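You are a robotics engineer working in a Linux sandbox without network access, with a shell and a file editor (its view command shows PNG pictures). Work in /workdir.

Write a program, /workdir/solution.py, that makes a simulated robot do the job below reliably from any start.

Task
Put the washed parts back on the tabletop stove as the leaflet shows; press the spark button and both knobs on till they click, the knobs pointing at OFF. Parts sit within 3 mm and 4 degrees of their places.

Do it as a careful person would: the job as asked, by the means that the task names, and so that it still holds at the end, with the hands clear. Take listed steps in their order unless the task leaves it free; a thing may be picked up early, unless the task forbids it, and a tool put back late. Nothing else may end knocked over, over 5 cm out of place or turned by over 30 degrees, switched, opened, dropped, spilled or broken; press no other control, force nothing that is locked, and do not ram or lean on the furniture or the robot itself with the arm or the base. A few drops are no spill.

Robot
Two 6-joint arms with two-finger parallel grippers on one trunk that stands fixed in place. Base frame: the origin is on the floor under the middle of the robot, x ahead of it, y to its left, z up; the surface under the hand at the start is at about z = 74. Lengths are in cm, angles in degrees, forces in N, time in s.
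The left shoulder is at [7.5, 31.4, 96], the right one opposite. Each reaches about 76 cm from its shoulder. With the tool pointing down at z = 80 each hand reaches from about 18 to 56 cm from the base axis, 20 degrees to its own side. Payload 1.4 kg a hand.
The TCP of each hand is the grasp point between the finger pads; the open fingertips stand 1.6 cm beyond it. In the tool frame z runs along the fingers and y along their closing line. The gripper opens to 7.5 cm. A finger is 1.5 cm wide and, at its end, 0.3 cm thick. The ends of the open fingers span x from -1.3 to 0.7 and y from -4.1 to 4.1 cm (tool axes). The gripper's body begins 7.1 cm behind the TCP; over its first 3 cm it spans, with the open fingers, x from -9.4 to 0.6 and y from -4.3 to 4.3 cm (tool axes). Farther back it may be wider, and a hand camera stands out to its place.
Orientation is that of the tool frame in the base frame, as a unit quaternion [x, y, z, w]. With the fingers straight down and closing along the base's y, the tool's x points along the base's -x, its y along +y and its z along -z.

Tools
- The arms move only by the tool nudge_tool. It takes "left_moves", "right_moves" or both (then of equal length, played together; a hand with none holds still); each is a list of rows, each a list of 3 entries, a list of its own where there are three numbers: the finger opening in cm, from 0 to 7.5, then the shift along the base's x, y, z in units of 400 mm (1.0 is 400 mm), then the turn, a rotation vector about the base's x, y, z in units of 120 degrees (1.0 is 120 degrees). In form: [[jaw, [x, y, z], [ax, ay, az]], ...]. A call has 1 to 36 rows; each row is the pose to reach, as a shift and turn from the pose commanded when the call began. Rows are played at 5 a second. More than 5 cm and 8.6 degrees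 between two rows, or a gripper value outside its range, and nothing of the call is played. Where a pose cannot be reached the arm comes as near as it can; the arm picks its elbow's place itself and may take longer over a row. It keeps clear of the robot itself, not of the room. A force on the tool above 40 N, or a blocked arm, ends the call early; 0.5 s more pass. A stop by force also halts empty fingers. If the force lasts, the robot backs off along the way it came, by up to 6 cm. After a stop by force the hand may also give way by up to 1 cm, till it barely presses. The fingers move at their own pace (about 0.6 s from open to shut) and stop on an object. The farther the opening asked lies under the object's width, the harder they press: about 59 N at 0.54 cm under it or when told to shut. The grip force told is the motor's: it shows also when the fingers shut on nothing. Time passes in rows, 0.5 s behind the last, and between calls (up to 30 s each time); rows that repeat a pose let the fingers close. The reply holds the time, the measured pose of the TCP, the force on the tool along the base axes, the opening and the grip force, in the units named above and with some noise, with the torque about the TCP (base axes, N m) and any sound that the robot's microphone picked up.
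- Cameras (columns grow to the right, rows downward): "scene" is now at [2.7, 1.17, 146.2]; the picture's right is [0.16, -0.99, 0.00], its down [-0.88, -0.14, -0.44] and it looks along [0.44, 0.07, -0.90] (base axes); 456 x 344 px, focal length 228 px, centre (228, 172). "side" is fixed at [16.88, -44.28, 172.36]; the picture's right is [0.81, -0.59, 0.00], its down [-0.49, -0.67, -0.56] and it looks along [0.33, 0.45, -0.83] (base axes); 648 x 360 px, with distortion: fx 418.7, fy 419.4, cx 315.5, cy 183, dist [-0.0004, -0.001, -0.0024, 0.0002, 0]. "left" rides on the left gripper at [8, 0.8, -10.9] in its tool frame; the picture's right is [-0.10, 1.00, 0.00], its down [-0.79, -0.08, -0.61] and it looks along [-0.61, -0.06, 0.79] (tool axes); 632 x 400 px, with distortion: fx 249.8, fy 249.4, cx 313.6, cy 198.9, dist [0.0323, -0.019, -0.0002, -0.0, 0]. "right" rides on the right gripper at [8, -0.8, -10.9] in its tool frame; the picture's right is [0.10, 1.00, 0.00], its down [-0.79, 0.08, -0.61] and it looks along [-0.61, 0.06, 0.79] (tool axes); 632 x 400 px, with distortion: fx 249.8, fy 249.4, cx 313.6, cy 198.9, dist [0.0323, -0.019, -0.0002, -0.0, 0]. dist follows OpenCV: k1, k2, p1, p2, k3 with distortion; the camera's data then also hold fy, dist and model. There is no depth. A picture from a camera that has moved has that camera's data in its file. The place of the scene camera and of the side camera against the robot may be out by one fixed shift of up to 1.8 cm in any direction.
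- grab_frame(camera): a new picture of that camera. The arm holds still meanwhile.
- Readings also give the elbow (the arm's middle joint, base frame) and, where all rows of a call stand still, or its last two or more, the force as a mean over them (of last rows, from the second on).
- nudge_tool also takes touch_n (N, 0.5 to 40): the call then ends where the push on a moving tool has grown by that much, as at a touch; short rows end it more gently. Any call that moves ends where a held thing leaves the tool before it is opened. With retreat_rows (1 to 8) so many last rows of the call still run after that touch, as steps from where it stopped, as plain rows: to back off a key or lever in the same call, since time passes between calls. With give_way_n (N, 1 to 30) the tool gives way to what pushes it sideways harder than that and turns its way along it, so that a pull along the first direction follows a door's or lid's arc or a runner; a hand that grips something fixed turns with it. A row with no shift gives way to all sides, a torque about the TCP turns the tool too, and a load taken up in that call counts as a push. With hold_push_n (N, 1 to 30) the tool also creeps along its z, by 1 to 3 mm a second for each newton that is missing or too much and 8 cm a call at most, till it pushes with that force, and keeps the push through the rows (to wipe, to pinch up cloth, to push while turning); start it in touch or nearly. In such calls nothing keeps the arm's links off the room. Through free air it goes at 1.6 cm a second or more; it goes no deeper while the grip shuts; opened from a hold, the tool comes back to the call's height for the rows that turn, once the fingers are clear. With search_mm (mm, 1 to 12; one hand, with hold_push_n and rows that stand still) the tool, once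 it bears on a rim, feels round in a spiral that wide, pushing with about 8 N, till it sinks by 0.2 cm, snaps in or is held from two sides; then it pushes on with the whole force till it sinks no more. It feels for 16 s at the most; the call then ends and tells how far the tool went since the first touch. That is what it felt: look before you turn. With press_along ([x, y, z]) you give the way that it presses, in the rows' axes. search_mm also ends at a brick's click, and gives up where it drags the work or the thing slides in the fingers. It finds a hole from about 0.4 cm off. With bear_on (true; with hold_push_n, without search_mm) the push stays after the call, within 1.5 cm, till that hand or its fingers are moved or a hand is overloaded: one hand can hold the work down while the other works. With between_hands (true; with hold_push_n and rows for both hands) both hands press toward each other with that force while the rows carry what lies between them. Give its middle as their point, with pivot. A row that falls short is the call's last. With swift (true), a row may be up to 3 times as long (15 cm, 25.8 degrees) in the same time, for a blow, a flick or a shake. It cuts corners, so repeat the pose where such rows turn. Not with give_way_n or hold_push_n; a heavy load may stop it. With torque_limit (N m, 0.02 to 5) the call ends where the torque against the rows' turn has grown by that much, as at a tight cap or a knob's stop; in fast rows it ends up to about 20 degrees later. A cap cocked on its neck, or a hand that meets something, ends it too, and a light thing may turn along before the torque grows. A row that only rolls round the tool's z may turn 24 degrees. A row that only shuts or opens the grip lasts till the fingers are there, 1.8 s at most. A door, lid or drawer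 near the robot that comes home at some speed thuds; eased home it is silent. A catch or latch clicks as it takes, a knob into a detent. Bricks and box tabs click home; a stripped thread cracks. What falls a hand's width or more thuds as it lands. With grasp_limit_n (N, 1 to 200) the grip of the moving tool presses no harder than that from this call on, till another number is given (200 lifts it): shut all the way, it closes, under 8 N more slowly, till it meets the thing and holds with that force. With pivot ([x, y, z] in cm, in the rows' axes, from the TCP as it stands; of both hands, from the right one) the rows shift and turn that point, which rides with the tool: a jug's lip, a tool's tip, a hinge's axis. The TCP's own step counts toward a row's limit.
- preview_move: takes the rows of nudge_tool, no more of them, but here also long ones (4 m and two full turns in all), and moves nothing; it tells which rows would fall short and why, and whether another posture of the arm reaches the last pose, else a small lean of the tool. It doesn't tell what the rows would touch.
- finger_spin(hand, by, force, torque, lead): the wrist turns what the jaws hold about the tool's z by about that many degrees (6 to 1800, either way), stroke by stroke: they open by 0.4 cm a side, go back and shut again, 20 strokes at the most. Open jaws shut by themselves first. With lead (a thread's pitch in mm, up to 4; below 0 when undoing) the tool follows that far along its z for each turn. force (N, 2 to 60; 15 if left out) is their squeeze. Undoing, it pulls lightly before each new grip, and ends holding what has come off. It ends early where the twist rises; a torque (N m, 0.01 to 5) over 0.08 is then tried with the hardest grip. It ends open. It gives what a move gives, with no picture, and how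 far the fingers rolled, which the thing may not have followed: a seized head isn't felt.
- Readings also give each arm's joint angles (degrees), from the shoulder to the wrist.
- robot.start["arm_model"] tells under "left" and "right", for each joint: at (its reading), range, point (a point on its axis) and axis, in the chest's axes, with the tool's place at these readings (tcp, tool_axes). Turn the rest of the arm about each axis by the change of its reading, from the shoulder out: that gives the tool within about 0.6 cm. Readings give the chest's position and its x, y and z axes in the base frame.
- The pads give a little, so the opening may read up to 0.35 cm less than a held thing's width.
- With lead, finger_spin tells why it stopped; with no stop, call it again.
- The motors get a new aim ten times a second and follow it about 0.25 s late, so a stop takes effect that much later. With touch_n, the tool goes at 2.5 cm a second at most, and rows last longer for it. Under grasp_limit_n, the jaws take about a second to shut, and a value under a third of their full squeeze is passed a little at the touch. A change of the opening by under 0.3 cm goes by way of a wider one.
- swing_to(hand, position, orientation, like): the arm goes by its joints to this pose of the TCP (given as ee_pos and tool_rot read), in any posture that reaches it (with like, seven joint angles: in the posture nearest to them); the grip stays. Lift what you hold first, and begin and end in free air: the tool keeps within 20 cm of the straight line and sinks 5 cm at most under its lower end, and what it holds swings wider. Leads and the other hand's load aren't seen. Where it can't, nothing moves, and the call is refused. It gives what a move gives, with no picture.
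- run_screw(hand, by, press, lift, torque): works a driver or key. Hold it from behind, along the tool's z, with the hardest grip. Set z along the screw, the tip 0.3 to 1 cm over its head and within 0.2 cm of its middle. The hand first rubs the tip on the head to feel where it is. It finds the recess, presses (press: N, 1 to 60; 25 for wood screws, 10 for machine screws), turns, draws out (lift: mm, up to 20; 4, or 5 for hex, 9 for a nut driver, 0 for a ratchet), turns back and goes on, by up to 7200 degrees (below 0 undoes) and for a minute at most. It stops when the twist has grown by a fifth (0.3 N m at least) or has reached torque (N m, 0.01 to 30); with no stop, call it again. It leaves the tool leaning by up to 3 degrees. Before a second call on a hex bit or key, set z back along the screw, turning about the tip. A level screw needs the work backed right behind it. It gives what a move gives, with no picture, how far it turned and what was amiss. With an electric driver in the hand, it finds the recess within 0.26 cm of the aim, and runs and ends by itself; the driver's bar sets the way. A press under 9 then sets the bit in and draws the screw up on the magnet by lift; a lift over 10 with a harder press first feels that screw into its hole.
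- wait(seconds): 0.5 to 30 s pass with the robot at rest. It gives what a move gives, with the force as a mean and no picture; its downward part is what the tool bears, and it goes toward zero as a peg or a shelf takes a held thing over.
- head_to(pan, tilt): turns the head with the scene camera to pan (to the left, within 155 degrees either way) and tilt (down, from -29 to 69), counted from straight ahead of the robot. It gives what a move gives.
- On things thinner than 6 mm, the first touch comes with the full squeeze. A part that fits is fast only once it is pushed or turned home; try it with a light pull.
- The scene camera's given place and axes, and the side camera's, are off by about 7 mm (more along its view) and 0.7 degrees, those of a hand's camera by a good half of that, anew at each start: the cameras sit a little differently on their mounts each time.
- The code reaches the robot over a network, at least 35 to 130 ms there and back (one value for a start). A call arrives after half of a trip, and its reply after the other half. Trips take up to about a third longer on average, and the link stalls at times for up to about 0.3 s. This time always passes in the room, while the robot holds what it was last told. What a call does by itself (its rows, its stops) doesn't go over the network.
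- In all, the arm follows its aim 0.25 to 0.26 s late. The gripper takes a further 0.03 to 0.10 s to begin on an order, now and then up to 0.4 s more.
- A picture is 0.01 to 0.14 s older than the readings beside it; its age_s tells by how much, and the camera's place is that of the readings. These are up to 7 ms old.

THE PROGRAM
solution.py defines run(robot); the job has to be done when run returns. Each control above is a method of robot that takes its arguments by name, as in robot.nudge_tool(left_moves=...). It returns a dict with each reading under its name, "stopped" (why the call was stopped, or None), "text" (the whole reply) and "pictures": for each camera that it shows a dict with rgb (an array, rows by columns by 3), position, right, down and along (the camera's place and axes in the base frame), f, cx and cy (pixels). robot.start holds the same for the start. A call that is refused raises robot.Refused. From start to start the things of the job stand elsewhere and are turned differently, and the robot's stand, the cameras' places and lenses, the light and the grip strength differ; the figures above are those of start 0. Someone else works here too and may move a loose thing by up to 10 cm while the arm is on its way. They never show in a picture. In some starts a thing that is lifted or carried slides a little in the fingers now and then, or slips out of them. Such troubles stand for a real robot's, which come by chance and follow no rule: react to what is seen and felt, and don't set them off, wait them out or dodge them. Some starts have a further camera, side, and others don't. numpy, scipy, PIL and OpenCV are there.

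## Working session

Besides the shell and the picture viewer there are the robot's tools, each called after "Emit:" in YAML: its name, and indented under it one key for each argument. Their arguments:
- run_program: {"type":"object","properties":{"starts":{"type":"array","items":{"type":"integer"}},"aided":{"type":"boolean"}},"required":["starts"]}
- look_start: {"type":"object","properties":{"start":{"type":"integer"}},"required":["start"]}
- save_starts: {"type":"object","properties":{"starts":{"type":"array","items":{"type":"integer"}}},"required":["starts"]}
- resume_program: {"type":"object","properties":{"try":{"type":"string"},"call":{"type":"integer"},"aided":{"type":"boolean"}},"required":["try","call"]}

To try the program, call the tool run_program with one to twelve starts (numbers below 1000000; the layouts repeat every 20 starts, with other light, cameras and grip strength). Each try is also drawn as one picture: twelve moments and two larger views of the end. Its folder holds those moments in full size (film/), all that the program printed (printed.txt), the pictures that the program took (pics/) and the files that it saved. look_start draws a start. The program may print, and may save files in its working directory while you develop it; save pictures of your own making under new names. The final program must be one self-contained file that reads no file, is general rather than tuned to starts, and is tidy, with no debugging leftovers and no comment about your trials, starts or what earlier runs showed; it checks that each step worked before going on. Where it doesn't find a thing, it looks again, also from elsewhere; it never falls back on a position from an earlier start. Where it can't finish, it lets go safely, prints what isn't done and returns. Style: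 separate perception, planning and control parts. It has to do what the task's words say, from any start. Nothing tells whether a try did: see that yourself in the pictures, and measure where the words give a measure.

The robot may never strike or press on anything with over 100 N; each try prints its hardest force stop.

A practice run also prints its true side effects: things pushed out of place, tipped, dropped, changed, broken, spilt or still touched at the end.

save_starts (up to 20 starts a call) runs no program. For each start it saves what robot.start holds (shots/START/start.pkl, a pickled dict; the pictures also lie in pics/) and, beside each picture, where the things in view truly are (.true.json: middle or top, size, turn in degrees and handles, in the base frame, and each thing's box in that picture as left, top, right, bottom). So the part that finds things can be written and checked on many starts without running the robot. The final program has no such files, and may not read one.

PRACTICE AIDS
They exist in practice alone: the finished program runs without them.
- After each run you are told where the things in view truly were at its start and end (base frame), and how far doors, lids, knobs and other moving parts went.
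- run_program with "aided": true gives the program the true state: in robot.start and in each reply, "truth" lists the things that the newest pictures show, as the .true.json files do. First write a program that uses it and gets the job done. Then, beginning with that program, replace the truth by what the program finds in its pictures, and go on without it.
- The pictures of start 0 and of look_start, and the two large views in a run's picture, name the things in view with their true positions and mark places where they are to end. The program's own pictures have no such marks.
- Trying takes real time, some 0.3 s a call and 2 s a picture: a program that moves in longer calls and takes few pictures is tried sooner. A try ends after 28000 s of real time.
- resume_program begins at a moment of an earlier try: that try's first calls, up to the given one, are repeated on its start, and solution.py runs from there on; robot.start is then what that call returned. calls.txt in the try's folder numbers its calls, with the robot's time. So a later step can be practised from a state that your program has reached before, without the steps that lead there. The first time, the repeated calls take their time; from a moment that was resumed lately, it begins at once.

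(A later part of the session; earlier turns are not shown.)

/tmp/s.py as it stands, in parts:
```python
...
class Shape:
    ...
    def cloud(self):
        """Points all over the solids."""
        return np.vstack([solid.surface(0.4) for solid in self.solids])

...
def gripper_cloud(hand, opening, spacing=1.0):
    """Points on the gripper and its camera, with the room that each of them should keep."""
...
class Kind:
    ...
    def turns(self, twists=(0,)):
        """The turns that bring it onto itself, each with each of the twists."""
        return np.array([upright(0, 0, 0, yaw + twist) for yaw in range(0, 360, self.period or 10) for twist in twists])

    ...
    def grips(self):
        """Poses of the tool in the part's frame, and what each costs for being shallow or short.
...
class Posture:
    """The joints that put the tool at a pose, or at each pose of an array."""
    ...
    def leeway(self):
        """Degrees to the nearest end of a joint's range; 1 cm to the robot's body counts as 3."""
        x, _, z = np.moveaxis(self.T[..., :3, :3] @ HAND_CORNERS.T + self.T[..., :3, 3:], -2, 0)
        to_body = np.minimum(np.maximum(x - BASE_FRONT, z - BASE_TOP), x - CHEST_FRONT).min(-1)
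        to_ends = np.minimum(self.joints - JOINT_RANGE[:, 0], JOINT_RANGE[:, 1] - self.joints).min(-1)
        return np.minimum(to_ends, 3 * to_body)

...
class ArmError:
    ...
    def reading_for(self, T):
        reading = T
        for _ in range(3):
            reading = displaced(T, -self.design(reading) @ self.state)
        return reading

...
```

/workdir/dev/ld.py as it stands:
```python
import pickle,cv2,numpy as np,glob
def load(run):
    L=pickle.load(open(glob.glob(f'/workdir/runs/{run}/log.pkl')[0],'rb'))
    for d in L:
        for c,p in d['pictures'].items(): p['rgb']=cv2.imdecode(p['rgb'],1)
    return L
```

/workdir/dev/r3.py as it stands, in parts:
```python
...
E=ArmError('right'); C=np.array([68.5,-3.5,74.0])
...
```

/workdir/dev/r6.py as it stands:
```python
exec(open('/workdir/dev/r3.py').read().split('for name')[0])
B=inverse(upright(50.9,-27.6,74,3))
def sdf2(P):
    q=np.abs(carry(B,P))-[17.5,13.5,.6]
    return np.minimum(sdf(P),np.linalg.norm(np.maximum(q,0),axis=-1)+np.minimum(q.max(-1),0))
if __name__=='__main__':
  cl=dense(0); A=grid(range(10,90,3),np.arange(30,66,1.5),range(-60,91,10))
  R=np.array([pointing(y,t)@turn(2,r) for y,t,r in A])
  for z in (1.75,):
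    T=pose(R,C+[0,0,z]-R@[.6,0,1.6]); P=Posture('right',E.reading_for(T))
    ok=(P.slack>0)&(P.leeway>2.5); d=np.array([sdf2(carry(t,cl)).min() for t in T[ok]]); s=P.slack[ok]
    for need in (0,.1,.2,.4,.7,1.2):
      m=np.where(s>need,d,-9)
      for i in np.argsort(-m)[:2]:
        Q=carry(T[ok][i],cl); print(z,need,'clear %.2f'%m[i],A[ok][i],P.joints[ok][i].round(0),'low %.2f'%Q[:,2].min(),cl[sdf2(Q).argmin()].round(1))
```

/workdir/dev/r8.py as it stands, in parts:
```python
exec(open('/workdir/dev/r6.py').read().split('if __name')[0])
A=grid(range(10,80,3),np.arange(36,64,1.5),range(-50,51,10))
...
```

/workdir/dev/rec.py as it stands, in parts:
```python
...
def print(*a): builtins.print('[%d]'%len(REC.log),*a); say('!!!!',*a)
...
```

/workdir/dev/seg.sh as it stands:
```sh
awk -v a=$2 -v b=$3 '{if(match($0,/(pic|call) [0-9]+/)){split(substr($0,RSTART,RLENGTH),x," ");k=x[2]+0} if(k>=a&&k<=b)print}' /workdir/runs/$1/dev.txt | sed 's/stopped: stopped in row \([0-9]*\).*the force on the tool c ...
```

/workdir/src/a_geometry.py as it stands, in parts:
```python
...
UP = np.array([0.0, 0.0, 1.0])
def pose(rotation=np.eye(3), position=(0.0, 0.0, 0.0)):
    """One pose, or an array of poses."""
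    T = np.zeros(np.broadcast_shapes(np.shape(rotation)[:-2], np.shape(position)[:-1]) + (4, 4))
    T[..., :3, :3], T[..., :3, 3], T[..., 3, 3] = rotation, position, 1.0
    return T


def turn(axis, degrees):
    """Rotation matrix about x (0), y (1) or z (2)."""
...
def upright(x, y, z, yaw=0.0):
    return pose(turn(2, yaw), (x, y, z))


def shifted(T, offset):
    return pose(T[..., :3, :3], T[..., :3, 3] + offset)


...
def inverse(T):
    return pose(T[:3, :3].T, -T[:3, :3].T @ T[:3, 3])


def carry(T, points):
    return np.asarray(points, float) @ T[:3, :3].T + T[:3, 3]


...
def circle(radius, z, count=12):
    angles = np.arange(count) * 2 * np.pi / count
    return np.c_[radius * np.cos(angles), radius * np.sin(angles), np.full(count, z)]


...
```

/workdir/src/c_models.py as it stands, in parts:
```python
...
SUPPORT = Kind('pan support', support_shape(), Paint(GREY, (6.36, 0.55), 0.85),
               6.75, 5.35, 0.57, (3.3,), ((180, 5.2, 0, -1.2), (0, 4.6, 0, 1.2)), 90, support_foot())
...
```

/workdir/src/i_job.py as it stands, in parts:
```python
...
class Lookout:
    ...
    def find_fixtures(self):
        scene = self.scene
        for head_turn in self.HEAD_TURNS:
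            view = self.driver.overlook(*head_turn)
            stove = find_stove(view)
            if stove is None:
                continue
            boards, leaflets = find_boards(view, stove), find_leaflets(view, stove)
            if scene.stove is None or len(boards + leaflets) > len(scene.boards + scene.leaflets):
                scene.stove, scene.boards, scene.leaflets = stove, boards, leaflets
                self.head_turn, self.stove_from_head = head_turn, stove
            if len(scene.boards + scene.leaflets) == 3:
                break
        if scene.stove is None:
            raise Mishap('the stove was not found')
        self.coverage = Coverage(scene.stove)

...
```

```bash
cd /workdir && python - <<'EOF'
import pickle
L=pickle.load(open('runs/019_start62/log.pkl','rb'))
last=None
for k,d in enumerate(L):
    for t in d.get('truth') or []:
        if t['name']=='small burner head' and t['centre']!=last:
            print(k,d['tag'],d.get('t'),t['centre'],d.get('right_ee_pos')); last=t['centre']
EOF
sh dev/seg.sh 019_start62 0 60 | cut -c1-150
```

```text
0 start 0.0 [69.5, -27.7, 75.1] [26.22, -46.27, 98.77]
31 nudge_tool 81.9 [73.1, -26.5, 75.1] [67.67, -26.78, 81.63]
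32 grab_frame None [75.5, -25.6, 75.1] None
33 nudge_tool 85.2 [78.7, -24.6, 75.1] [53.44, -20.88, 94.77]
   calib left sup 0.96 [ 0.0 -0.5 -0.2 | 0.10  0.09 -0.03]
   calib right sup 0.95 [-0.1 -0.2 -0.1 | 0.83 -0.45 -1.22]
   calib right sup 0.96 [-0.0 -0.0  0.0 | 0.01 -0.00  0.00]
pic 10 r 0.97/1210
     admit small burner head m1.24 at 70.2 -28.9 74.1 l0 TRUE [69.5, -27.7] y7.0 t0 z74.0
     admit large flame ring m1.29 at 51.3 -24.2 74.6 l0 TRUE [50.6, -23.2] y-90.0 t0 z74.6
     admit large burner cap m0.91 at 43.4 28.1 74.5 l0 TRUE [42.3, 29.0] y-91.0 t0 z74.6
     admit small burner cap m1.16 at 41.4 21.3 80.7 l13 TRUE [40.6, -26.8] y33.0 t0 z74.6
     admit stove knob m1.06 at 31.6 25.1 74.7 l0 TRUE [30.5, 26.3] y70.0 t0 z74.6
   calib right sup 0.95 [ 0.0  0.0 -0.0 |-0.00  0.00  0.00]
pic 12 r 0.97/1254
     admit stove knob m1.41 at 30.0 -21.8 74.4 l1 TRUE [29.3, -20.7] y-30.0 t0 z74.6
   calib right sup 0.96 [ 0.0 -0.0  0.0 | 0.00  0.00 -0.00]
pic 15 r 0.96/1348
pic 17 r 0.00/0
     admit drip pan m1.27 at 54.3 -43.3 74.7 l0 TRUE [53.8, -42.3] y-76.0 t0 z74.6
     admit pan support m1.58 at 36.8 -38.8 74.8 l1 TRUE [36.3, -37.9] y-90.0 t0 z74.6
     admit large flame ring m1.34 at 51.1 -24.1 74.5 l0 TRUE [50.6, -23.2] y-90.0 t0 z74.6
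pic 19 r 0.96/313
     admit small burner cap m1.48 at 41.3 -27.7 74.7 l0 TRUE [40.6, -26.8] y33.0 t0 z74.6
     admit spark button m1.43 at 46.8 -31.4 74.6 l0 TRUE [46.1, -30.4] y-90.0 t0 z74.6
   calib left sup 0.98 [-0.0 -0.0 -0.1 | 0.01 -0.02  0.01]
pic 22 l 0.99/1107
     admit drip pan m0.98 at 57.8 42.5 74.6 l0 TRUE [56.6, 43.4] y-91.0 t0 z74.6
     admit large burner head m1.32 at 61.4 27.6 74.7 l0 TRUE [60.3, 28.6] y-91.0 t0 z74.6
     admit small flame ring m1.55 at 52.4 27.9 74.6 l0 TRUE [51.3, 28.8] y-91.0 t0 z74.6
     admit spark button m1.49 at 46.8 -31.4 74.6 l0 TRUE [46.1, -30.4] y-90.0 t0 z74.6
   calib left sup 0.95 [-0.0 -0.0 -0.1 | 0.00 -0.01  0.01]
pic 24 l 0.95/1261
     admit large burner cap m1.12 at 43.4 28.1 74.6 l0 TRUE [42.3, 29.0] y-91.0 t0 z74.6
     admit stove knob m1.21 at 31.6 25.5 74.6 l0 TRUE [30.5, 26.3] y70.0 t0 z74.6
   calib left sup 0.97 [-0.0 -0.0 -0.0 | 0.00 -0.01  0.00]
pic 26 l 0.96/1102
pic 28 l 0.00/0
     admit drip pan m1.27 at 57.6 42.6 74.7 l0 TRUE [56.6, 43.4] y-91.0 t0 z74.6
     admit pan support m1.45 at 38.3 43.2 74.8 l0 TRUE [37.3, 43.8] y-91.0 t0 z74.6
   LOSE small burner head [ 70.2 -28.9  74.1] 4
pic 32 r 0.00/0
pic 34 r 0.97/521
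pic 37 l 0.97/216
     admit large burner head m1.55 at 61.5 27.7 74.6 l0 TRUE [60.3, 28.6] y-91.0 t0 z74.6
     admit small flame ring m1.55 at 52.4 27.9 74.7 l0 TRUE [51.3, 28.8] y-91.0 t0 z74.6
     admit large burner cap m1.26 at 43.4 28.1 74.6 l0 TRUE [42.3, 29.0] y-91.0 t0 z74.6
     admit stove knob m1.47 at 31.6 25.6 74.6 l0 TRUE [30.5, 26.3] y70.0 t0 z74.6
pic 39 l 0.00/0
     admit drip pan m1.41 at 57.8 42.4 74.6 l0 TRUE [56.6, 43.4] y-91.0 t0 z74.6
     admit pan support m1.48 at 38.5 43.0 74.8 l0 TRUE [37.3, 43.8] y-91.0 t0 z74.6
pic 41 l 0.98/1104
     admit large flame ring m1.51 at 51.4 -24.2 74.6 l0 TRUE [50.6, -23.2] y-90.0 t0 z74.6
     admit spark button m1.54 at 46.8 -31.3 74.6 l0 TRUE [46.1, -30.4] y-90.0 t0 z74.6
pic 44 l 0.00/0
pic 47 r 0.98/342
     admit stove knob m1.48 at 30.0 -21.5 74.7 l0 TRUE [29.3, -20.7] y-30.0 t0 z74.6
pic 49 r 0.00/0
     admit drip pan m1.33 at 54.4 -43.5 74.9 l0 TRUE [53.8, -42.3] y-76.0 t0 z74.6
pic 51 r 0.00/0
pic 54 l 0.99/681
     admit large burner cap m1.34 at 43.4 28.1 74.7 l0 TRUE [42.3, 29.0] y-91.0 t0 z74.6
pic 57 l 0.00/0
```

View /workdir/runs/019_start62/film.png

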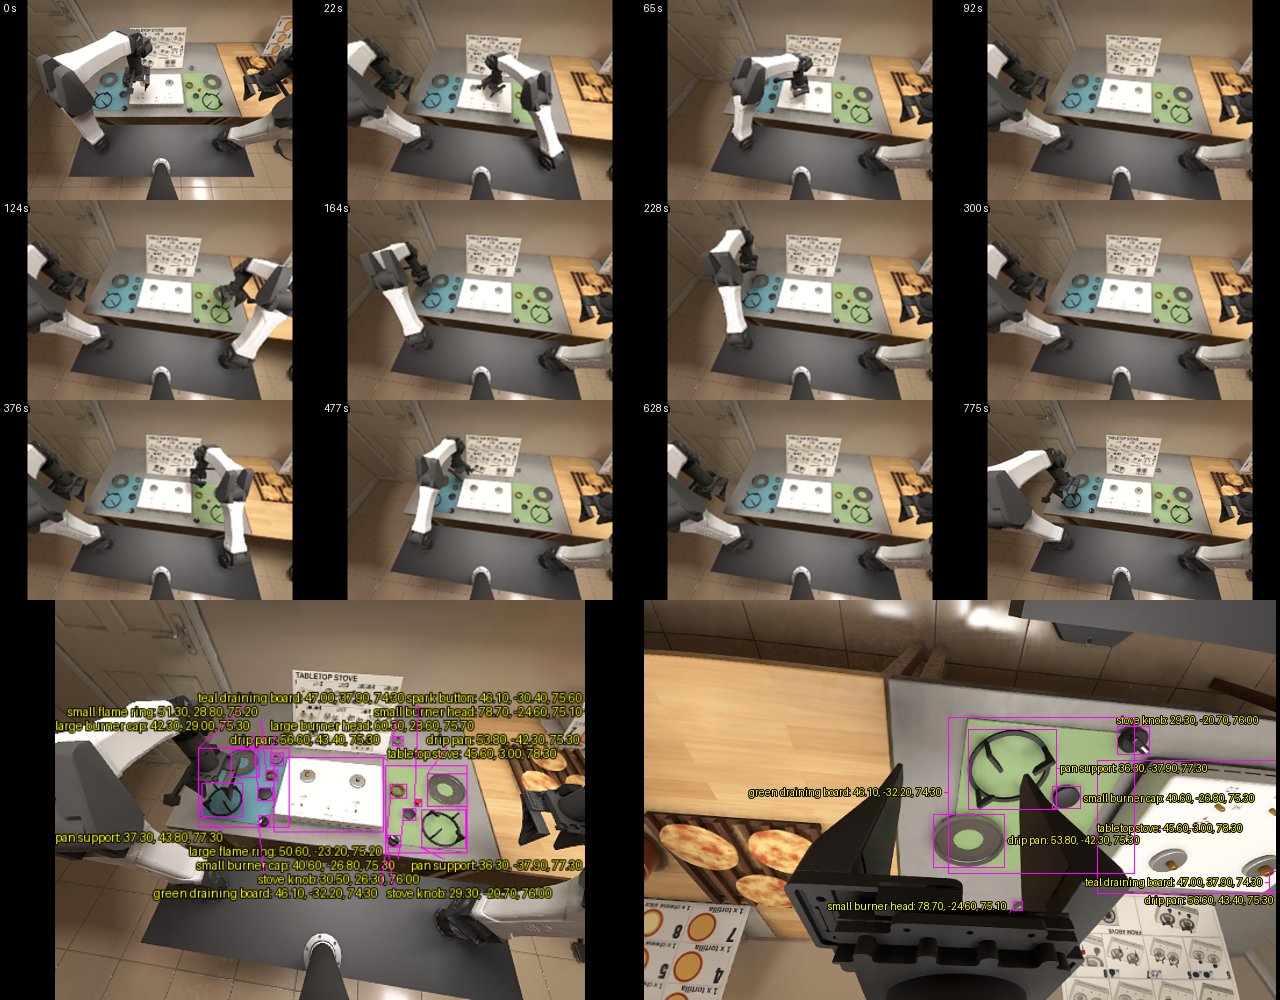

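```bash
cd /workdir && cat > dev/mv.py <<'EOF'
import pickle,glob,sys,numpy as np,os
for f in sorted(glob.glob('runs/*/log.pkl')):
    try: L=pickle.load(open(f,'rb'))
    except Exception as e: continue
    if not L[0].get('truth'): continue
    known={}; out=[]
    # things low down that changed place while no hand held anything
    pos=[dict(t) for t in L[0]['truth']]
    for k,d in enumerate(L):
        T=d.get('truth') or []
        for t in T:
            c=np.array(t['centre']); same=[p for p in pos if p['name']==t['name']]
            if not same: pos.append(dict(t)); continue
            p=min(same,key=lambda p:np.linalg.norm(np.array(p['centre'])-c)); dist=np.linalg.norm(np.array(p['centre'])-c)
            if dist>1.5 and dist<11 and abs(p['centre'][2]-c[2])<0.75 and c[2]<78 and not p.get('lifted'):
                out.append((k,t['name'],p['centre'],t['centre']))
            if c[2]>p['centre'][2]+0.9: p['lifted']=True
            p['centre']=t['centre']
    if out:
        print(f.split('/')[1],[ '%d %s %s->%s d%.0f'%(k,n,a[:2],b[:2],min(np.hypot(b[0]-7.5,b[1]-s*31.4) for s in (1,-1))) for k,n,a,b in out][:5],flush=True)
EOF
timeout 570 python dev/mv.py 2>&1 | cut -c1-330 | tail -70
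```

```text
010_start21 ['81 large burner head [55.3, 43.1]->[53.4, 45.7] d48', '83 large burner head [52.9, 46.3]->[51.5, 48.2] d47']
010_start34 ['247 large burner cap [41.6, 34.2]->[41.7, 32.5] d34']
013_start35 ['99 small burner head [69.4, -30.1]->[72.0, -38.9] d65']
016_start40 ['143 small burner head [64.4, -13.6]->[69.6, -14.7] d64', '145 small burner head [69.9, -14.8]->[71.6, -15.2] d66']
016_start42 ['28 drip pan [56.6, 43.4]->[53.6, 42.8] d47']
016_start44 ['77 large burner head [60.5, 29.2]->[60.1, 30.9] d53', '79 large burner head [59.8, 32.0]->[58.7, 36.4] d51']
016_start45 ['163 small flame ring [55.6, 34.2]->[52.9, 33.2] d45']
016_start59 ['205 pan support [31.0, -29.6]->[30.5, -26.9] d23']
017_start45 ['207 small burner cap [46.4, -20.6]->[39.0, -20.5] d33']
017_start50 ['39 pan support [41.4, -33.9]->[42.2, -28.5] d35']
017_start56 ['106 small burner head [64.6, -18.2]->[64.4, -19.8] d58', '107 small burner head [64.4, -19.8]->[63.5, -26.1] d56']
018_start66 ['357 stove knob [35.7, -13.8]->[35.5, -21.3] d30']
019_start62 ['31 small burner head [69.5, -27.7]->[73.1, -26.5] d66', '32 small burner head [73.1, -26.5]->[75.5, -25.6] d68', '33 small burner head [75.5, -25.6]->[78.7, -24.6] d72']
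```

Emit:
run_program:
  starts: [22,42]
  aided: true

```text
start 22: the program ran to its end; ended at 127 s after 73 calls; force stops 0; side effects: none; picture: runs/020_start22/film.png
truly, at the start (base frame, cm): tabletop stove middle [45.6, 3.0, 78.3], turned -90.0 degrees; drip pan middle [56.6, 43.4, 75.3], turned -91.0 degrees; pan support middle [37.3, 43.8, 77.3], turned -91.0 degrees; large burner head middle [60.3, 28.6, 75.7], turned -91.0 degrees; large flame ring middle [50.6, -23.2, 75.2], turned -90.0 degrees; large burner cap middle [42.3, 29.0, 75.3], turned -91.0 degrees; drip pan middle [53.8, -42.3, 75.3], turned -76.0 degrees; pan support middle [36.3, -37.9, 77.3], turned -90.0 degrees; small burner head middle [69.5, -27.7, 75.1], turned 7.0 degrees; small flame ring middle [51.3, 28.8, 75.2], turned -91.0 degrees; small burner cap middle [40.6, -26.8, 75.3], turned 33.0 degrees; stove knob middle [30.5, 26.3, 76.0], turned 70.0 degrees; stove knob middle [29.3, -20.7, 76.0], turned -30.0 degrees; spark button middle [46.1, -30.4, 75.6], turned -90.0 degrees; teal draining board middle [47.0, 37.9, 74.3], turned -91.0 degrees; green draining board middle [46.1, -32.2, 74.3], turned -90.0 degrees
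truly, at the end (base frame, cm): tabletop stove middle [45.6, 3.0, 78.3], turned -90.0 degrees; drip pan middle [56.6, 43.4, 75.3], turned -91.0 degrees; pan support middle [37.3, 43.8, 77.3], turned -91.0 degrees; large burner head middle [60.3, 28.6, 75.7], turned -91.0 degrees; large flame ring middle [50.6, -23.2, 75.2], turned -90.0 degrees; large burner cap middle [42.3, 29.0, 75.3], turned -91.0 degrees; drip pan middle [53.8, -42.3, 75.3], turned -76.0 degrees; pan support middle [36.3, -37.9, 77.3], turned -90.0 degrees; small burner head middle [67.5, -25.9, 75.1], turned 8.0 degrees; small flame ring middle [51.3, 28.8, 75.2], turned -91.0 degrees; small burner cap middle [40.6, -26.8, 75.3], turned 33.0 degrees; stove knob middle [30.5, 26.3, 76.0], turned 70.0 degrees; stove knob middle [29.3, -20.7, 76.0], turned -30.0 degrees; spark button middle [46.1, -30.4, 75.6], turned -90.0 degrees; green draining board middle [46.1, -32.2, 74.3], turned -90.0 degrees; stove leaflet middle [78.7, 1.8, 87.3], turned -89.0 degrees
[33] hover tip-head [ 0.14 -0.12  6.25] head [ 69.88 -27.12  74.05] True F None
[38] near tip-head [-0.    0.01  2.64] head [ 69.75 -27.12  74.13] True F None
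[39] nearer tip-head [0.03 0.02 2.62] head [ 69.72 -27.12  74.13] True F None
[41] down 0.3 tip-head [0.5  0.04 2.21] head [ 69.68 -27.13  74.03] True F None
[43] drag tip-head [-0.51  2.43  1.31] head [ 69.66 -27.11  74.02] True F None
[46] hover tip-head [-0.68  0.16  5.85] head [ 69.96 -27.02  74.13] True F None
[50] near tip-head [0.14 0.26 2.86] head [ 69.76 -27.18  74.11] True F None
[55] nearer tip-head [-0.17 -0.05  2.44] head [ 69.83 -27.19  74.21] True F None
[57] down 1.0 tip-head [ 1.14 -0.01  2.19] head [ 69.6  -27.18  73.98] True F None
[59] drag tip-head [ 0.59 -2.47  0.92] head [ 69.58 -27.11  74.12] True F None
[62] hover tip-head [-0.4  -0.34  5.79] head [ 69.64 -27.08  74.15] True F None
[67] near tip-head [-0.   -0.04  2.84] head [ 69.52 -27.    74.1 ] True F None
[69] nearer tip-head [-0.06  0.02  2.57] head [ 69.49 -26.97  74.1 ] True F None
[71] down 2.5 tip-head [1.68 0.23 1.64] head [ 69.51 -27.    73.81] True F None
[73] drag tip-head [2.78 0.48 1.64] head [ 68.28 -25.68  73.75] True F None

start 42: the program ran to its end; ended at 122 s after 70 calls; force stops 0; side effects: none; picture: runs/020_start42/film.png
truly, at the start (base frame, cm): tabletop stove middle [45.6, 3.0, 78.3], turned -90.0 degrees; drip pan middle [56.6, 43.4, 75.3], turned -91.0 degrees; pan support middle [37.3, 43.8, 77.3], turned -91.0 degrees; large burner head middle [60.3, 28.6, 75.7], turned -91.0 degrees; large flame ring middle [50.6, -23.2, 75.2], turned -90.0 degrees; large burner cap middle [42.3, 29.0, 75.3], turned -91.0 degrees; drip pan middle [53.8, -42.3, 75.3], turned -76.0 degrees; pan support middle [36.3, -37.9, 77.3], turned -90.0 degrees; small burner head middle [69.5, -27.7, 75.1], turned 7.0 degrees; small flame ring middle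 [51.3, 28.8, 75.2], turned -91.0 degrees; small burner cap middle [40.6, -26.8, 75.3], turned 33.0 degrees; stove knob middle [30.5, 26.3, 76.0], turned 70.0 degrees; stove knob middle [29.3, -20.7, 76.0], turned -30.0 degrees; spark button middle [46.1, -30.4, 75.6], turned -90.0 degrees; teal draining board middle [47.0, 37.9, 74.3], turned -91.0 degrees; green draining board middle [46.1, -32.2, 74.3], turned -90.0 degrees
truly, at the end (base frame, cm): tabletop stove middle [45.6, 3.0, 78.3], turned -90.0 degrees; drip pan middle [56.6, 43.4, 75.3], turned -91.0 degrees; pan support middle [37.3, 43.8, 77.3], turned -91.0 degrees; large burner head middle [60.3, 28.6, 75.7], turned -91.0 degrees; large flame ring middle [50.6, -23.2, 75.2], turned -90.0 degrees; large burner cap middle [42.3, 29.0, 75.3], turned -91.0 degrees; drip pan middle [53.8, -42.3, 75.3], turned -76.0 degrees; pan support middle [36.3, -37.9, 77.3], turned -90.0 degrees; small burner head middle [67.4, -26.0, 75.1], turned 10.0 degrees; small flame ring middle [51.3, 28.8, 75.2], turned -91.0 degrees; small burner cap middle [40.6, -26.8, 75.3], turned 33.0 degrees; stove knob middle [30.5, 26.3, 76.0], turned 70.0 degrees; stove knob middle [29.3, -20.7, 76.0], turned -30.0 degrees; spark button middle [46.1, -30.4, 75.6], turned -90.0 degrees; green draining board middle [46.1, -32.2, 74.3], turned -90.0 degrees; stove leaflet middle [78.7, 1.8, 87.3], turned -89.0 degrees
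[32] hover tip-head [0.04 0.1  6.33] head [ 70.15 -27.93  73.89] True F None
[35] near tip-head [0.11 0.09 2.6 ] head [ 69.99 -28.06  73.95] True F None
[37] nearer tip-head [-0.01  0.03  2.39] head [ 69.98 -28.13  73.96] True F None
[39] down 0.3 tip-head [ 0.6  -0.02  2.2 ] head [ 69.89 -28.02  73.91] True F None
[41] drag tip-head [-0.06  2.07  1.6 ] head [ 69.83 -28.03  73.85] True F None
[44] hover tip-head [-0.4  -0.04  5.76] head [ 70.11 -28.06  73.94] True F None
[49] near tip-head [ 0.21 -0.05  2.72] head [ 69.92 -28.05  73.96] True F None
[54] nearer tip-head [-0.14 -0.09  2.31] head [ 69.89 -27.99  73.97] True F None
[56] down 1.0 tip-head [0.95 0.13 2.18] head [ 69.84 -28.1   73.76] True F None
[58] drag tip-head [ 0.41 -2.35  0.5 ] head [ 69.64 -28.06  73.91] True F None
[61] hover tip-head [-0.54 -0.18  5.71] head [ 69.76 -27.87  73.91] True F None
[65] near tip-head [-0.04 -0.04  2.57] head [ 69.66 -27.84  73.96] True F None
[66] nearer tip-head [-0.02 -0.04  2.56] head [ 69.63 -27.84  73.96] True F None
[68] down 2.5 tip-head [1.72 0.07 1.74] head [ 69.55 -27.89  73.65] True F None
[70] drag tip-head [1.78 0.12 1.66] head [ 69.47 -26.3   73.52] True F None
```

```bash
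cd /workdir && cat src/a_geometry.py | sed -n 20,122p; cat > dev/r9.py <<'EOF'
exec(open('/workdir/dev/r6.py').read().split('if __name')[0])
import pickle,time
n=pickle.load(open('runs/018_start50/log.pkl','rb'))[153]['note']
G=upright(50.05,8,80.6)@inverse(n['stove']); LF=inverse(G@n['leaflets'][0])
def sdf3(P):
    q=np.abs(carry(LF,P)+[0,0,.15])-[15,21.5,.15]
    lf=np.linalg.norm(np.maximum(q,0),axis=-1)+np.minimum(q.max(-1),0)
    q=np.stack([np.hypot(P[...,0]-54.0,P[...,1]+1.5)-7.2,P[...,2]-82.0],-1)
    pan=np.linalg.norm(np.maximum(q,0),axis=-1)+np.minimum(q.max(-1),0)
    q=np.abs(P-[50.05,8,74.])-(np.array([13,19,6.6])-.89)
    st=np.linalg.norm(np.maximum(q,0),axis=-1)+np.minimum(q.max(-1),0)-.89
    q=np.abs(carry(B,P))-[17.5,13.5,.6]
    return np.minimum.reduce([lf,pan,st,np.linalg.norm(np.maximum(q,0),axis=-1)+np.minimum(q.max(-1),0)+.7])
cl=gripper_cloud('right',0.5)[0]; sp=SUPPORT.shape.cloud[::4]; grips=SUPPORT.grips[0]
tilts=np.array([*range(-20, 45, 5), 45, 47.5, 50, 52.5, 55, 60, 65]).repeat(2)
rows=[]
for th in (-60,-75,-90):
 for dth in (0,15,30):
  d=turn(2,th)[:,0]; dn=turn(2,th+dth)[:,0]
  for tau in (20,35,50,60,70,80,90,-90,-75):
    for lat in (-2.5,-1.25,0,1.25):
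      for phi in range(0,90,15):
        R=turn(2,th+dth)@turn(1,-tau)@turn(2,phi)
        ring=carry(pose(R),circle(6.36,.27,72)); low=ring[ring[:,2].argmin()]
        F=pose(R,C+[0,0,.8]-3.4*dn+lat*np.cross(dn,UP)-low)
        way=[shifted(F,s*d) for s in (0,3,6,9,11)]
        c1=min(sdf3(carry(f,sp)).min() for f in way)
        if c1<.3: continue
        T=(F@SUPPORT.turns())@grips[:,None]; T=T.reshape(-1,4,4)
        P=Posture('right',E.reading_for(T)); P2=Posture('right',E.reading_for(shifted(T,11*d)))
        for i in np.flatnonzero((P.slack>.7)&(P.leeway>5)&(P2.slack>.7)&(P2.leeway>5)):
            Q=carry(T[i],cl); c2=min(min(sdf3(Q+s*d).min(),Q[:,2].min()-74) for s in (0,5,11))
            rows.append((min(c1,c2),c1,c2,P.slack[i],P.leeway[i],th,dth,tau,lat,phi,tilts[i//4],(i//4)%2,*P.joints[i][3:],*T[i][:3,3]))
rows=np.array(rows); np.set_printoptions(linewidth=200,suppress=True)
print(len(rows))
for th in (-60,-75,-90):
  for dth in (0,15,30):
    r=rows[(rows[:,5]==th)&(rows[:,6]==dth)]
    for x in r[np.argsort(-(r[:,0]+.05*np.minimum(r[:,3],4)+.1*np.minimum(r[:,2],3)))[:3]]: print(x.round(1))
EOF
time OMP_NUM_THREADS=1 python dev/r9.py
```

```text
def pose(rotation=np.eye(3), position=(0.0, 0.0, 0.0)):
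    """One pose, or an array of poses."""
    T = np.zeros(np.broadcast_shapes(np.shape(rotation)[:-2], np.shape(position)[:-1]) + (4, 4))
    T[..., :3, :3], T[..., :3, 3], T[..., 3, 3] = rotation, position, 1.0
    return T


def turn(axis, degrees):
    """Rotation matrix about x (0), y (1) or z (2)."""
    c, s = np.cos(np.radians(degrees)), np.sin(np.radians(degrees))
    i, j = (axis + 1) % 3, (axis + 2) % 3
    R = np.eye(3)
    R[i, i], R[i, j], R[j, i], R[j, j] = c, -s, s, c
    return R


def upright(x, y, z, yaw=0.0):
    return pose(turn(2, yaw), (x, y, z))


def shifted(T, offset):
    return pose(T[..., :3, :3], T[..., :3, 3] + offset)


def raised(T, height):
    return shifted(T, np.multiply.outer(height, UP))


def inverse(T):
    return pose(T[:3, :3].T, -T[:3, :3].T @ T[:3, 3])


def carry(T, points):
    return np.asarray(points, float) @ T[:3, :3].T + T[:3, 3]


def from_rotvec(radians):
    return Rotation.from_rotvec(np.reshape(radians, (-1, 3))).as_matrix().reshape(np.shape(radians) + (3,))


def to_rotvec(R):
    return Rotation.from_matrix(R).as_rotvec()


def displaced(T, step):
    """T turned about its own origin (radians, outer axes) and then shifted."""
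    return pose(from_rotvec(step[..., :3]) @ T[..., :3, :3], T[..., :3, 3] + step[..., 3:])


def displacement(T, origin):
    """The step that takes `origin` to T; the inverse of displaced()."""
    return np.r_[to_rotvec(T[:3, :3] @ origin[:3, :3].T), T[:3, 3] - origin[:3, 3]]


def unit(v):
    return v / np.maximum(np.linalg.norm(v, axis=-1, keepdims=True), 1e-9)


def dot(a, b):
    return (a * b).sum(-1)


def wrap(degrees, period=360.0):
    return (degrees + period / 2) % period - period / 2


def yaw_of(T):
    return np.degrees(np.arctan2(T[1, 0] - T[0, 1], T[0, 0] + T[1, 1]))


def lean_of(T):
    return np.degrees(np.arccos(np.clip(T[2, 2], -1, 1)))


def gap_between(a, b):
    """Horizontal distance between the origins of two poses."""
    return float(np.hypot(*(a[:2, 3] - b[:2, 3])))


def level(difference):
    """The horizontal part of a difference of poses."""
    return difference[:3, 3] * [1, 1, 0]


def steps(start, end, longest):
    return np.linspace(start, end, int(np.ceil(abs(end - start) / longest)) + 1)


def grid(*axes):
    return np.stack(np.meshgrid(*axes, indexing='ij'), -1).reshape(-1, len(axes))


def circle(radius, z, count=12):
    angles = np.arange(count) * 2 * np.pi / count
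    return np.c_[radius * np.cos(angles), radius * np.sin(angles), np.full(count, z)]


def spread(turn_deg, shift_cm):
    """Standard deviations of a pose: about x, y, z, then along x, y, z."""
    return np.r_[np.radians(np.broadcast_to(turn_deg, 3)), np.broadcast_to(shift_cm, 3)]


104
[ -0.2   0.4  -0.2   2.6  41.3 -75.   30.   60.   -1.2   0.   25.    0.    9.   43.3 -43.3  62.7  -3.2  82.7]
[ -0.4   0.4  -0.4   4.4  45.3 -75.   30.   60.   -1.2   0.   30.    0.   -3.   47.3 -47.2  62.7  -3.2  82.7]
[ -0.4   0.4  -0.4   1.2  35.1 -75.   30.   60.   -1.2   0.   52.5   1.  -12.3  67.3 -57.4  69.7   3.5  82.6]
[  0.7   0.7   3.    4.   50.  -90.   30.   70.   -2.5  30.   60.    0.    5.5  67.2 -68.   64.5  -0.7  84.8]
[  0.7   0.7   2.9   5.2  48.5 -90.   30.   70.   -2.5  30.   65.    0.   -0.1  72.8 -69.5  64.5  -0.8  84.8]
[  0.7   0.7   3.    2.7  49.1 -90.   30.   70.   -2.5  30.   55.    0.   12.3  61.7 -66.2  64.4  -0.6  84.8]
real	0m4.009s
user	0m3.619s
sys	0m0.283s
```

```bash
cd /workdir && cp -r src dev/old/src_018 && cat > /tmp/e1.py <<'EOF'
exec(open('dev/ed.py').read())
print(open('dev/ed.py').read())
EOF
python /tmp/e1.py; cat dev/aid.py dev/ba.py | head -60; cat dev/plan0.py
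```

```text
def sub(f,a,b):
    s=open(f).read(); assert s.count(a)==1,(f,a,s.count(a)); open(f,'w').write(s.replace(a,b))
def cut(f,a,b,new):
    s=open(f).read(); i=s.index(a); j=s.index(b,i); open(f,'w').write(s[:i]+new+s[j:])

BYNAME={k.name:k for k in KINDS}
def true_pose(t,boards=()):
    k=BYNAME[t['name']]; c=np.array(t['centre'],float); R=turn(2,t['yaw']+90+(45 if k is SUPPORT else 0))
    if t['tilt'] and boards:
        B=min(boards,key=lambda B:np.linalg.norm(B[:3,3]-c)); l=carry(inverse(B),c)[:2]; i=np.argmax(np.abs(l)-BOARD_HALF)
        out=B[:3,i]*np.sign(l[i]); R=from_rotvec(np.radians(t['tilt'])*np.cross(UP,out))@R
        return pose(R,c-R[:,2]*k.height/2)
    return pose(R,(c[0],c[1],t['foot_top_z'][0]))
def seed(sc,T,parts=True):
    st=[t for t in T if 'tabletop' in t['name']][0]
    sc.stove=upright(*st['centre'][:2],STOVE_TOP,st['yaw']+90)@upright(-.65,0,0)
    sc.boards=[upright(*t['centre'][:2],BOARD_TOP,t['yaw']+90) for t in T if 'board' in t['name']]
    sc.leaflets=[upright(sc.stove[0,3]+27,sc.stove[1,3],TABLE)@pose(turn(1,-59.5))@upright(15,0,0)]
    if parts: sc.parts=[Part(BYNAME[t['name']],true_pose(t,sc.boards),BYNAME[t['name']].doubt(1+t['tilt']/3,(.2,.2,.1))) for t in T if t['name'] in BYNAME]
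"""development only: bundle adjustment of model dimensions from edges"""
import sys,os; sys.path.insert(0,'/workdir/dev')
from ld import *; from mont import mont
import glob
for f in sorted(glob.glob('/workdir/src/*.py')):
    exec(compile(open(f).read(),f,'exec'))
np.set_printoptions(precision=3,suppress=True,linewidth=170)
def draw(view,items,scale=2,others=(),flip=True,crop=None,gamma=.7,color=(255,0,255)):
    im=cv2.resize((255*(view.rgb[...,::-1]/255)**gamma).astype('u1'),None,fx=scale,fy=scale,interpolation=cv2.INTER_CUBIC)
    C=inverse(view.camera); pl=[(s,C@T) for s,T in items]; oth=[(s,C@T) for s,T in others]
    for i,(s,T) in enumerate(pl):
        e=view.edges_of(s,T,pl[:i]+pl[i+1:]+oth)
        for u in view.pixels(carry(T,e.points)):
            cv2.circle(im,tuple(np.round(((u+.5)*scale-.5)*8).astype(int)),6 if scale>1.5 else 3,color,-1,cv2.LINE_AA,3)
        for m in s.marks:
            u=view.pixels(carry(T,[*m[:2],0])); cv2.circle(im,tuple(np.round(((u+.5)*scale-.5)*8).astype(int)),12,(0,255,0),-1,cv2.LINE_AA,3)
    if crop is not None:
        u=view.project(crop[0]); x,y=(u*scale).astype(int); h=int(crop[1]*scale)
        im=cv2.copyMakeBorder(im,h+2000,h+2000,h+2000,h+2000,0)[y+2000:y+2000+2*h,x+2000:x+2000+2*h]
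    return im[::-1,::-1].copy() if flip else im

def bundle(make,params,free,obs,iters=(3,2,2,1.5,1.5),psig=.3,verbose=True):
    """make(params,o)->Shape; obs: dicts with view, T (shape pose in base), guess, sigma"""
    params=dict(params); p0=dict(params)
    for reach in iters:
        H=np.eye(len(free))/psig**2; g=np.array([(p0[k]-params[k]) for k in free])/psig**2; grp={};tot=[];cache={}
        for o in obs:
            key=o.get('key')
            if key not in cache: cache[key]=(make(params,o),[make({**params,k:params[k]+1e-4},o) for k in free])
            s,ds=cache[key]
            v=o['view'];T=o['T'];Tc=inverse(v.camera)@T
            oth=[(a,inverse(v.camera)@b) for a,b in o.get('others',())]
            e=v.edges_of(s,Tc,oth)
            if len(e.points)<10: continue
            px,n,ext=v.trace(e,Tc); off,cl=v.match(px,n,e.tone,reach)
            P=e.points; w=e.weight*np.minimum(ext/8,1)*cl
            dP=[]
            for d in ds:
                if len(d.edges)!=len(s.edges): dP.append(0*P);continue
                d0=d.solids; d.solids=[]; f=d.facing(inverse(Tc)[:3,3]); d.solids=d0
                full=np.full((len(d.edges),3),np.nan); full[f.index]=f.points
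                x=np.nan_to_num((full[e.index]-P)/1e-4); x[np.abs(x).max(1)>30]=0; dP.append(x)
            for j,m in enumerate(s.marks):
                fm=v.find_mark(Tc,m,oth+[(s,Tc)][:0])
                if fm is None: continue
                q=np.array([[*m[:2],0]]*2); P=np.r_[P,q]; n=np.r_[n,np.eye(2)]; off=np.r_[off,fm-v.pixels(carry(Tc,q[0]))]; w=np.r_[w,3,3]
exec(open('/workdir/dev/ba.py').read()); exec(open('/workdir/dev/aid.py').read())
import time,json
for n in map(int,sys.argv[1:] or range(20)):
    s=pickle.load(open(f'shots/{n}/start.pkl','rb')); T=json.load(open(f'shots/{n}/pics/000_scene.true.json'))['things']
    sc=Scene(); seed(sc,T); hands=[Hand(h,s,s['pictures'][h]) for h in HANDS]
    for h in hands: h.error.follow(pose(pointing(0),(25,48 if h.name=='left' else -48,100)))
    print('layout',n,len(sc.parts)); t=time.time(); line=[]
    for place in PLACES:
        ps=[p for p in sc.parts if p.kind is place.kind and not p.place]
        if not ps: line.append(place.name+' MISSING'); continue
        part=min(ps,key=lambda p:gap_between(p.pose,sc.goal(place))); txt=place.name.replace('burner ','').replace('left ','L').replace('right ','R')[:12]+':'
        for k in range(3):
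            m=plan_move(sc,hands,part,place)
            if not np.isfinite(m.cost): txt+=' NONE'; part.place=place; part.pose=sc.goal(place); break
            h=m.hand; lean=lambda T:np.degrees(np.arccos(-T[2,2]))
            txt+=' %s%.0f/%.1f'%(h.name[0],lean(m.pick),m.cost)+('t%.0f'%yaw_of(m.turn) if part.kind is KNOB else '')
            try:
                h.width=part.kind.opening
                route(sc,h,raised(m.pick,HOVER)); h.error.follow(h.error.reading_for(m.pick)); h.width=part.kind.width
                h.part=part; h.hold=inverse(m.grip); e=m.goal@m.grip
                route(sc,h,raised(e,HOVER))
            except Mishap: txt+=' NOROUTE'
            h.error.follow(h.error.reading_for(m.goal@m.grip)); h.part=None; part.pose=m.goal
            if m.place: part.place=place; break
            txt+='>(%.0f,%.0f,%.0f)'%tuple(m.goal[:3,3])
        line.append(txt)
    print('  '+' | '.join(line),'%.1fs'%(time.time()-t),flush=True)
```

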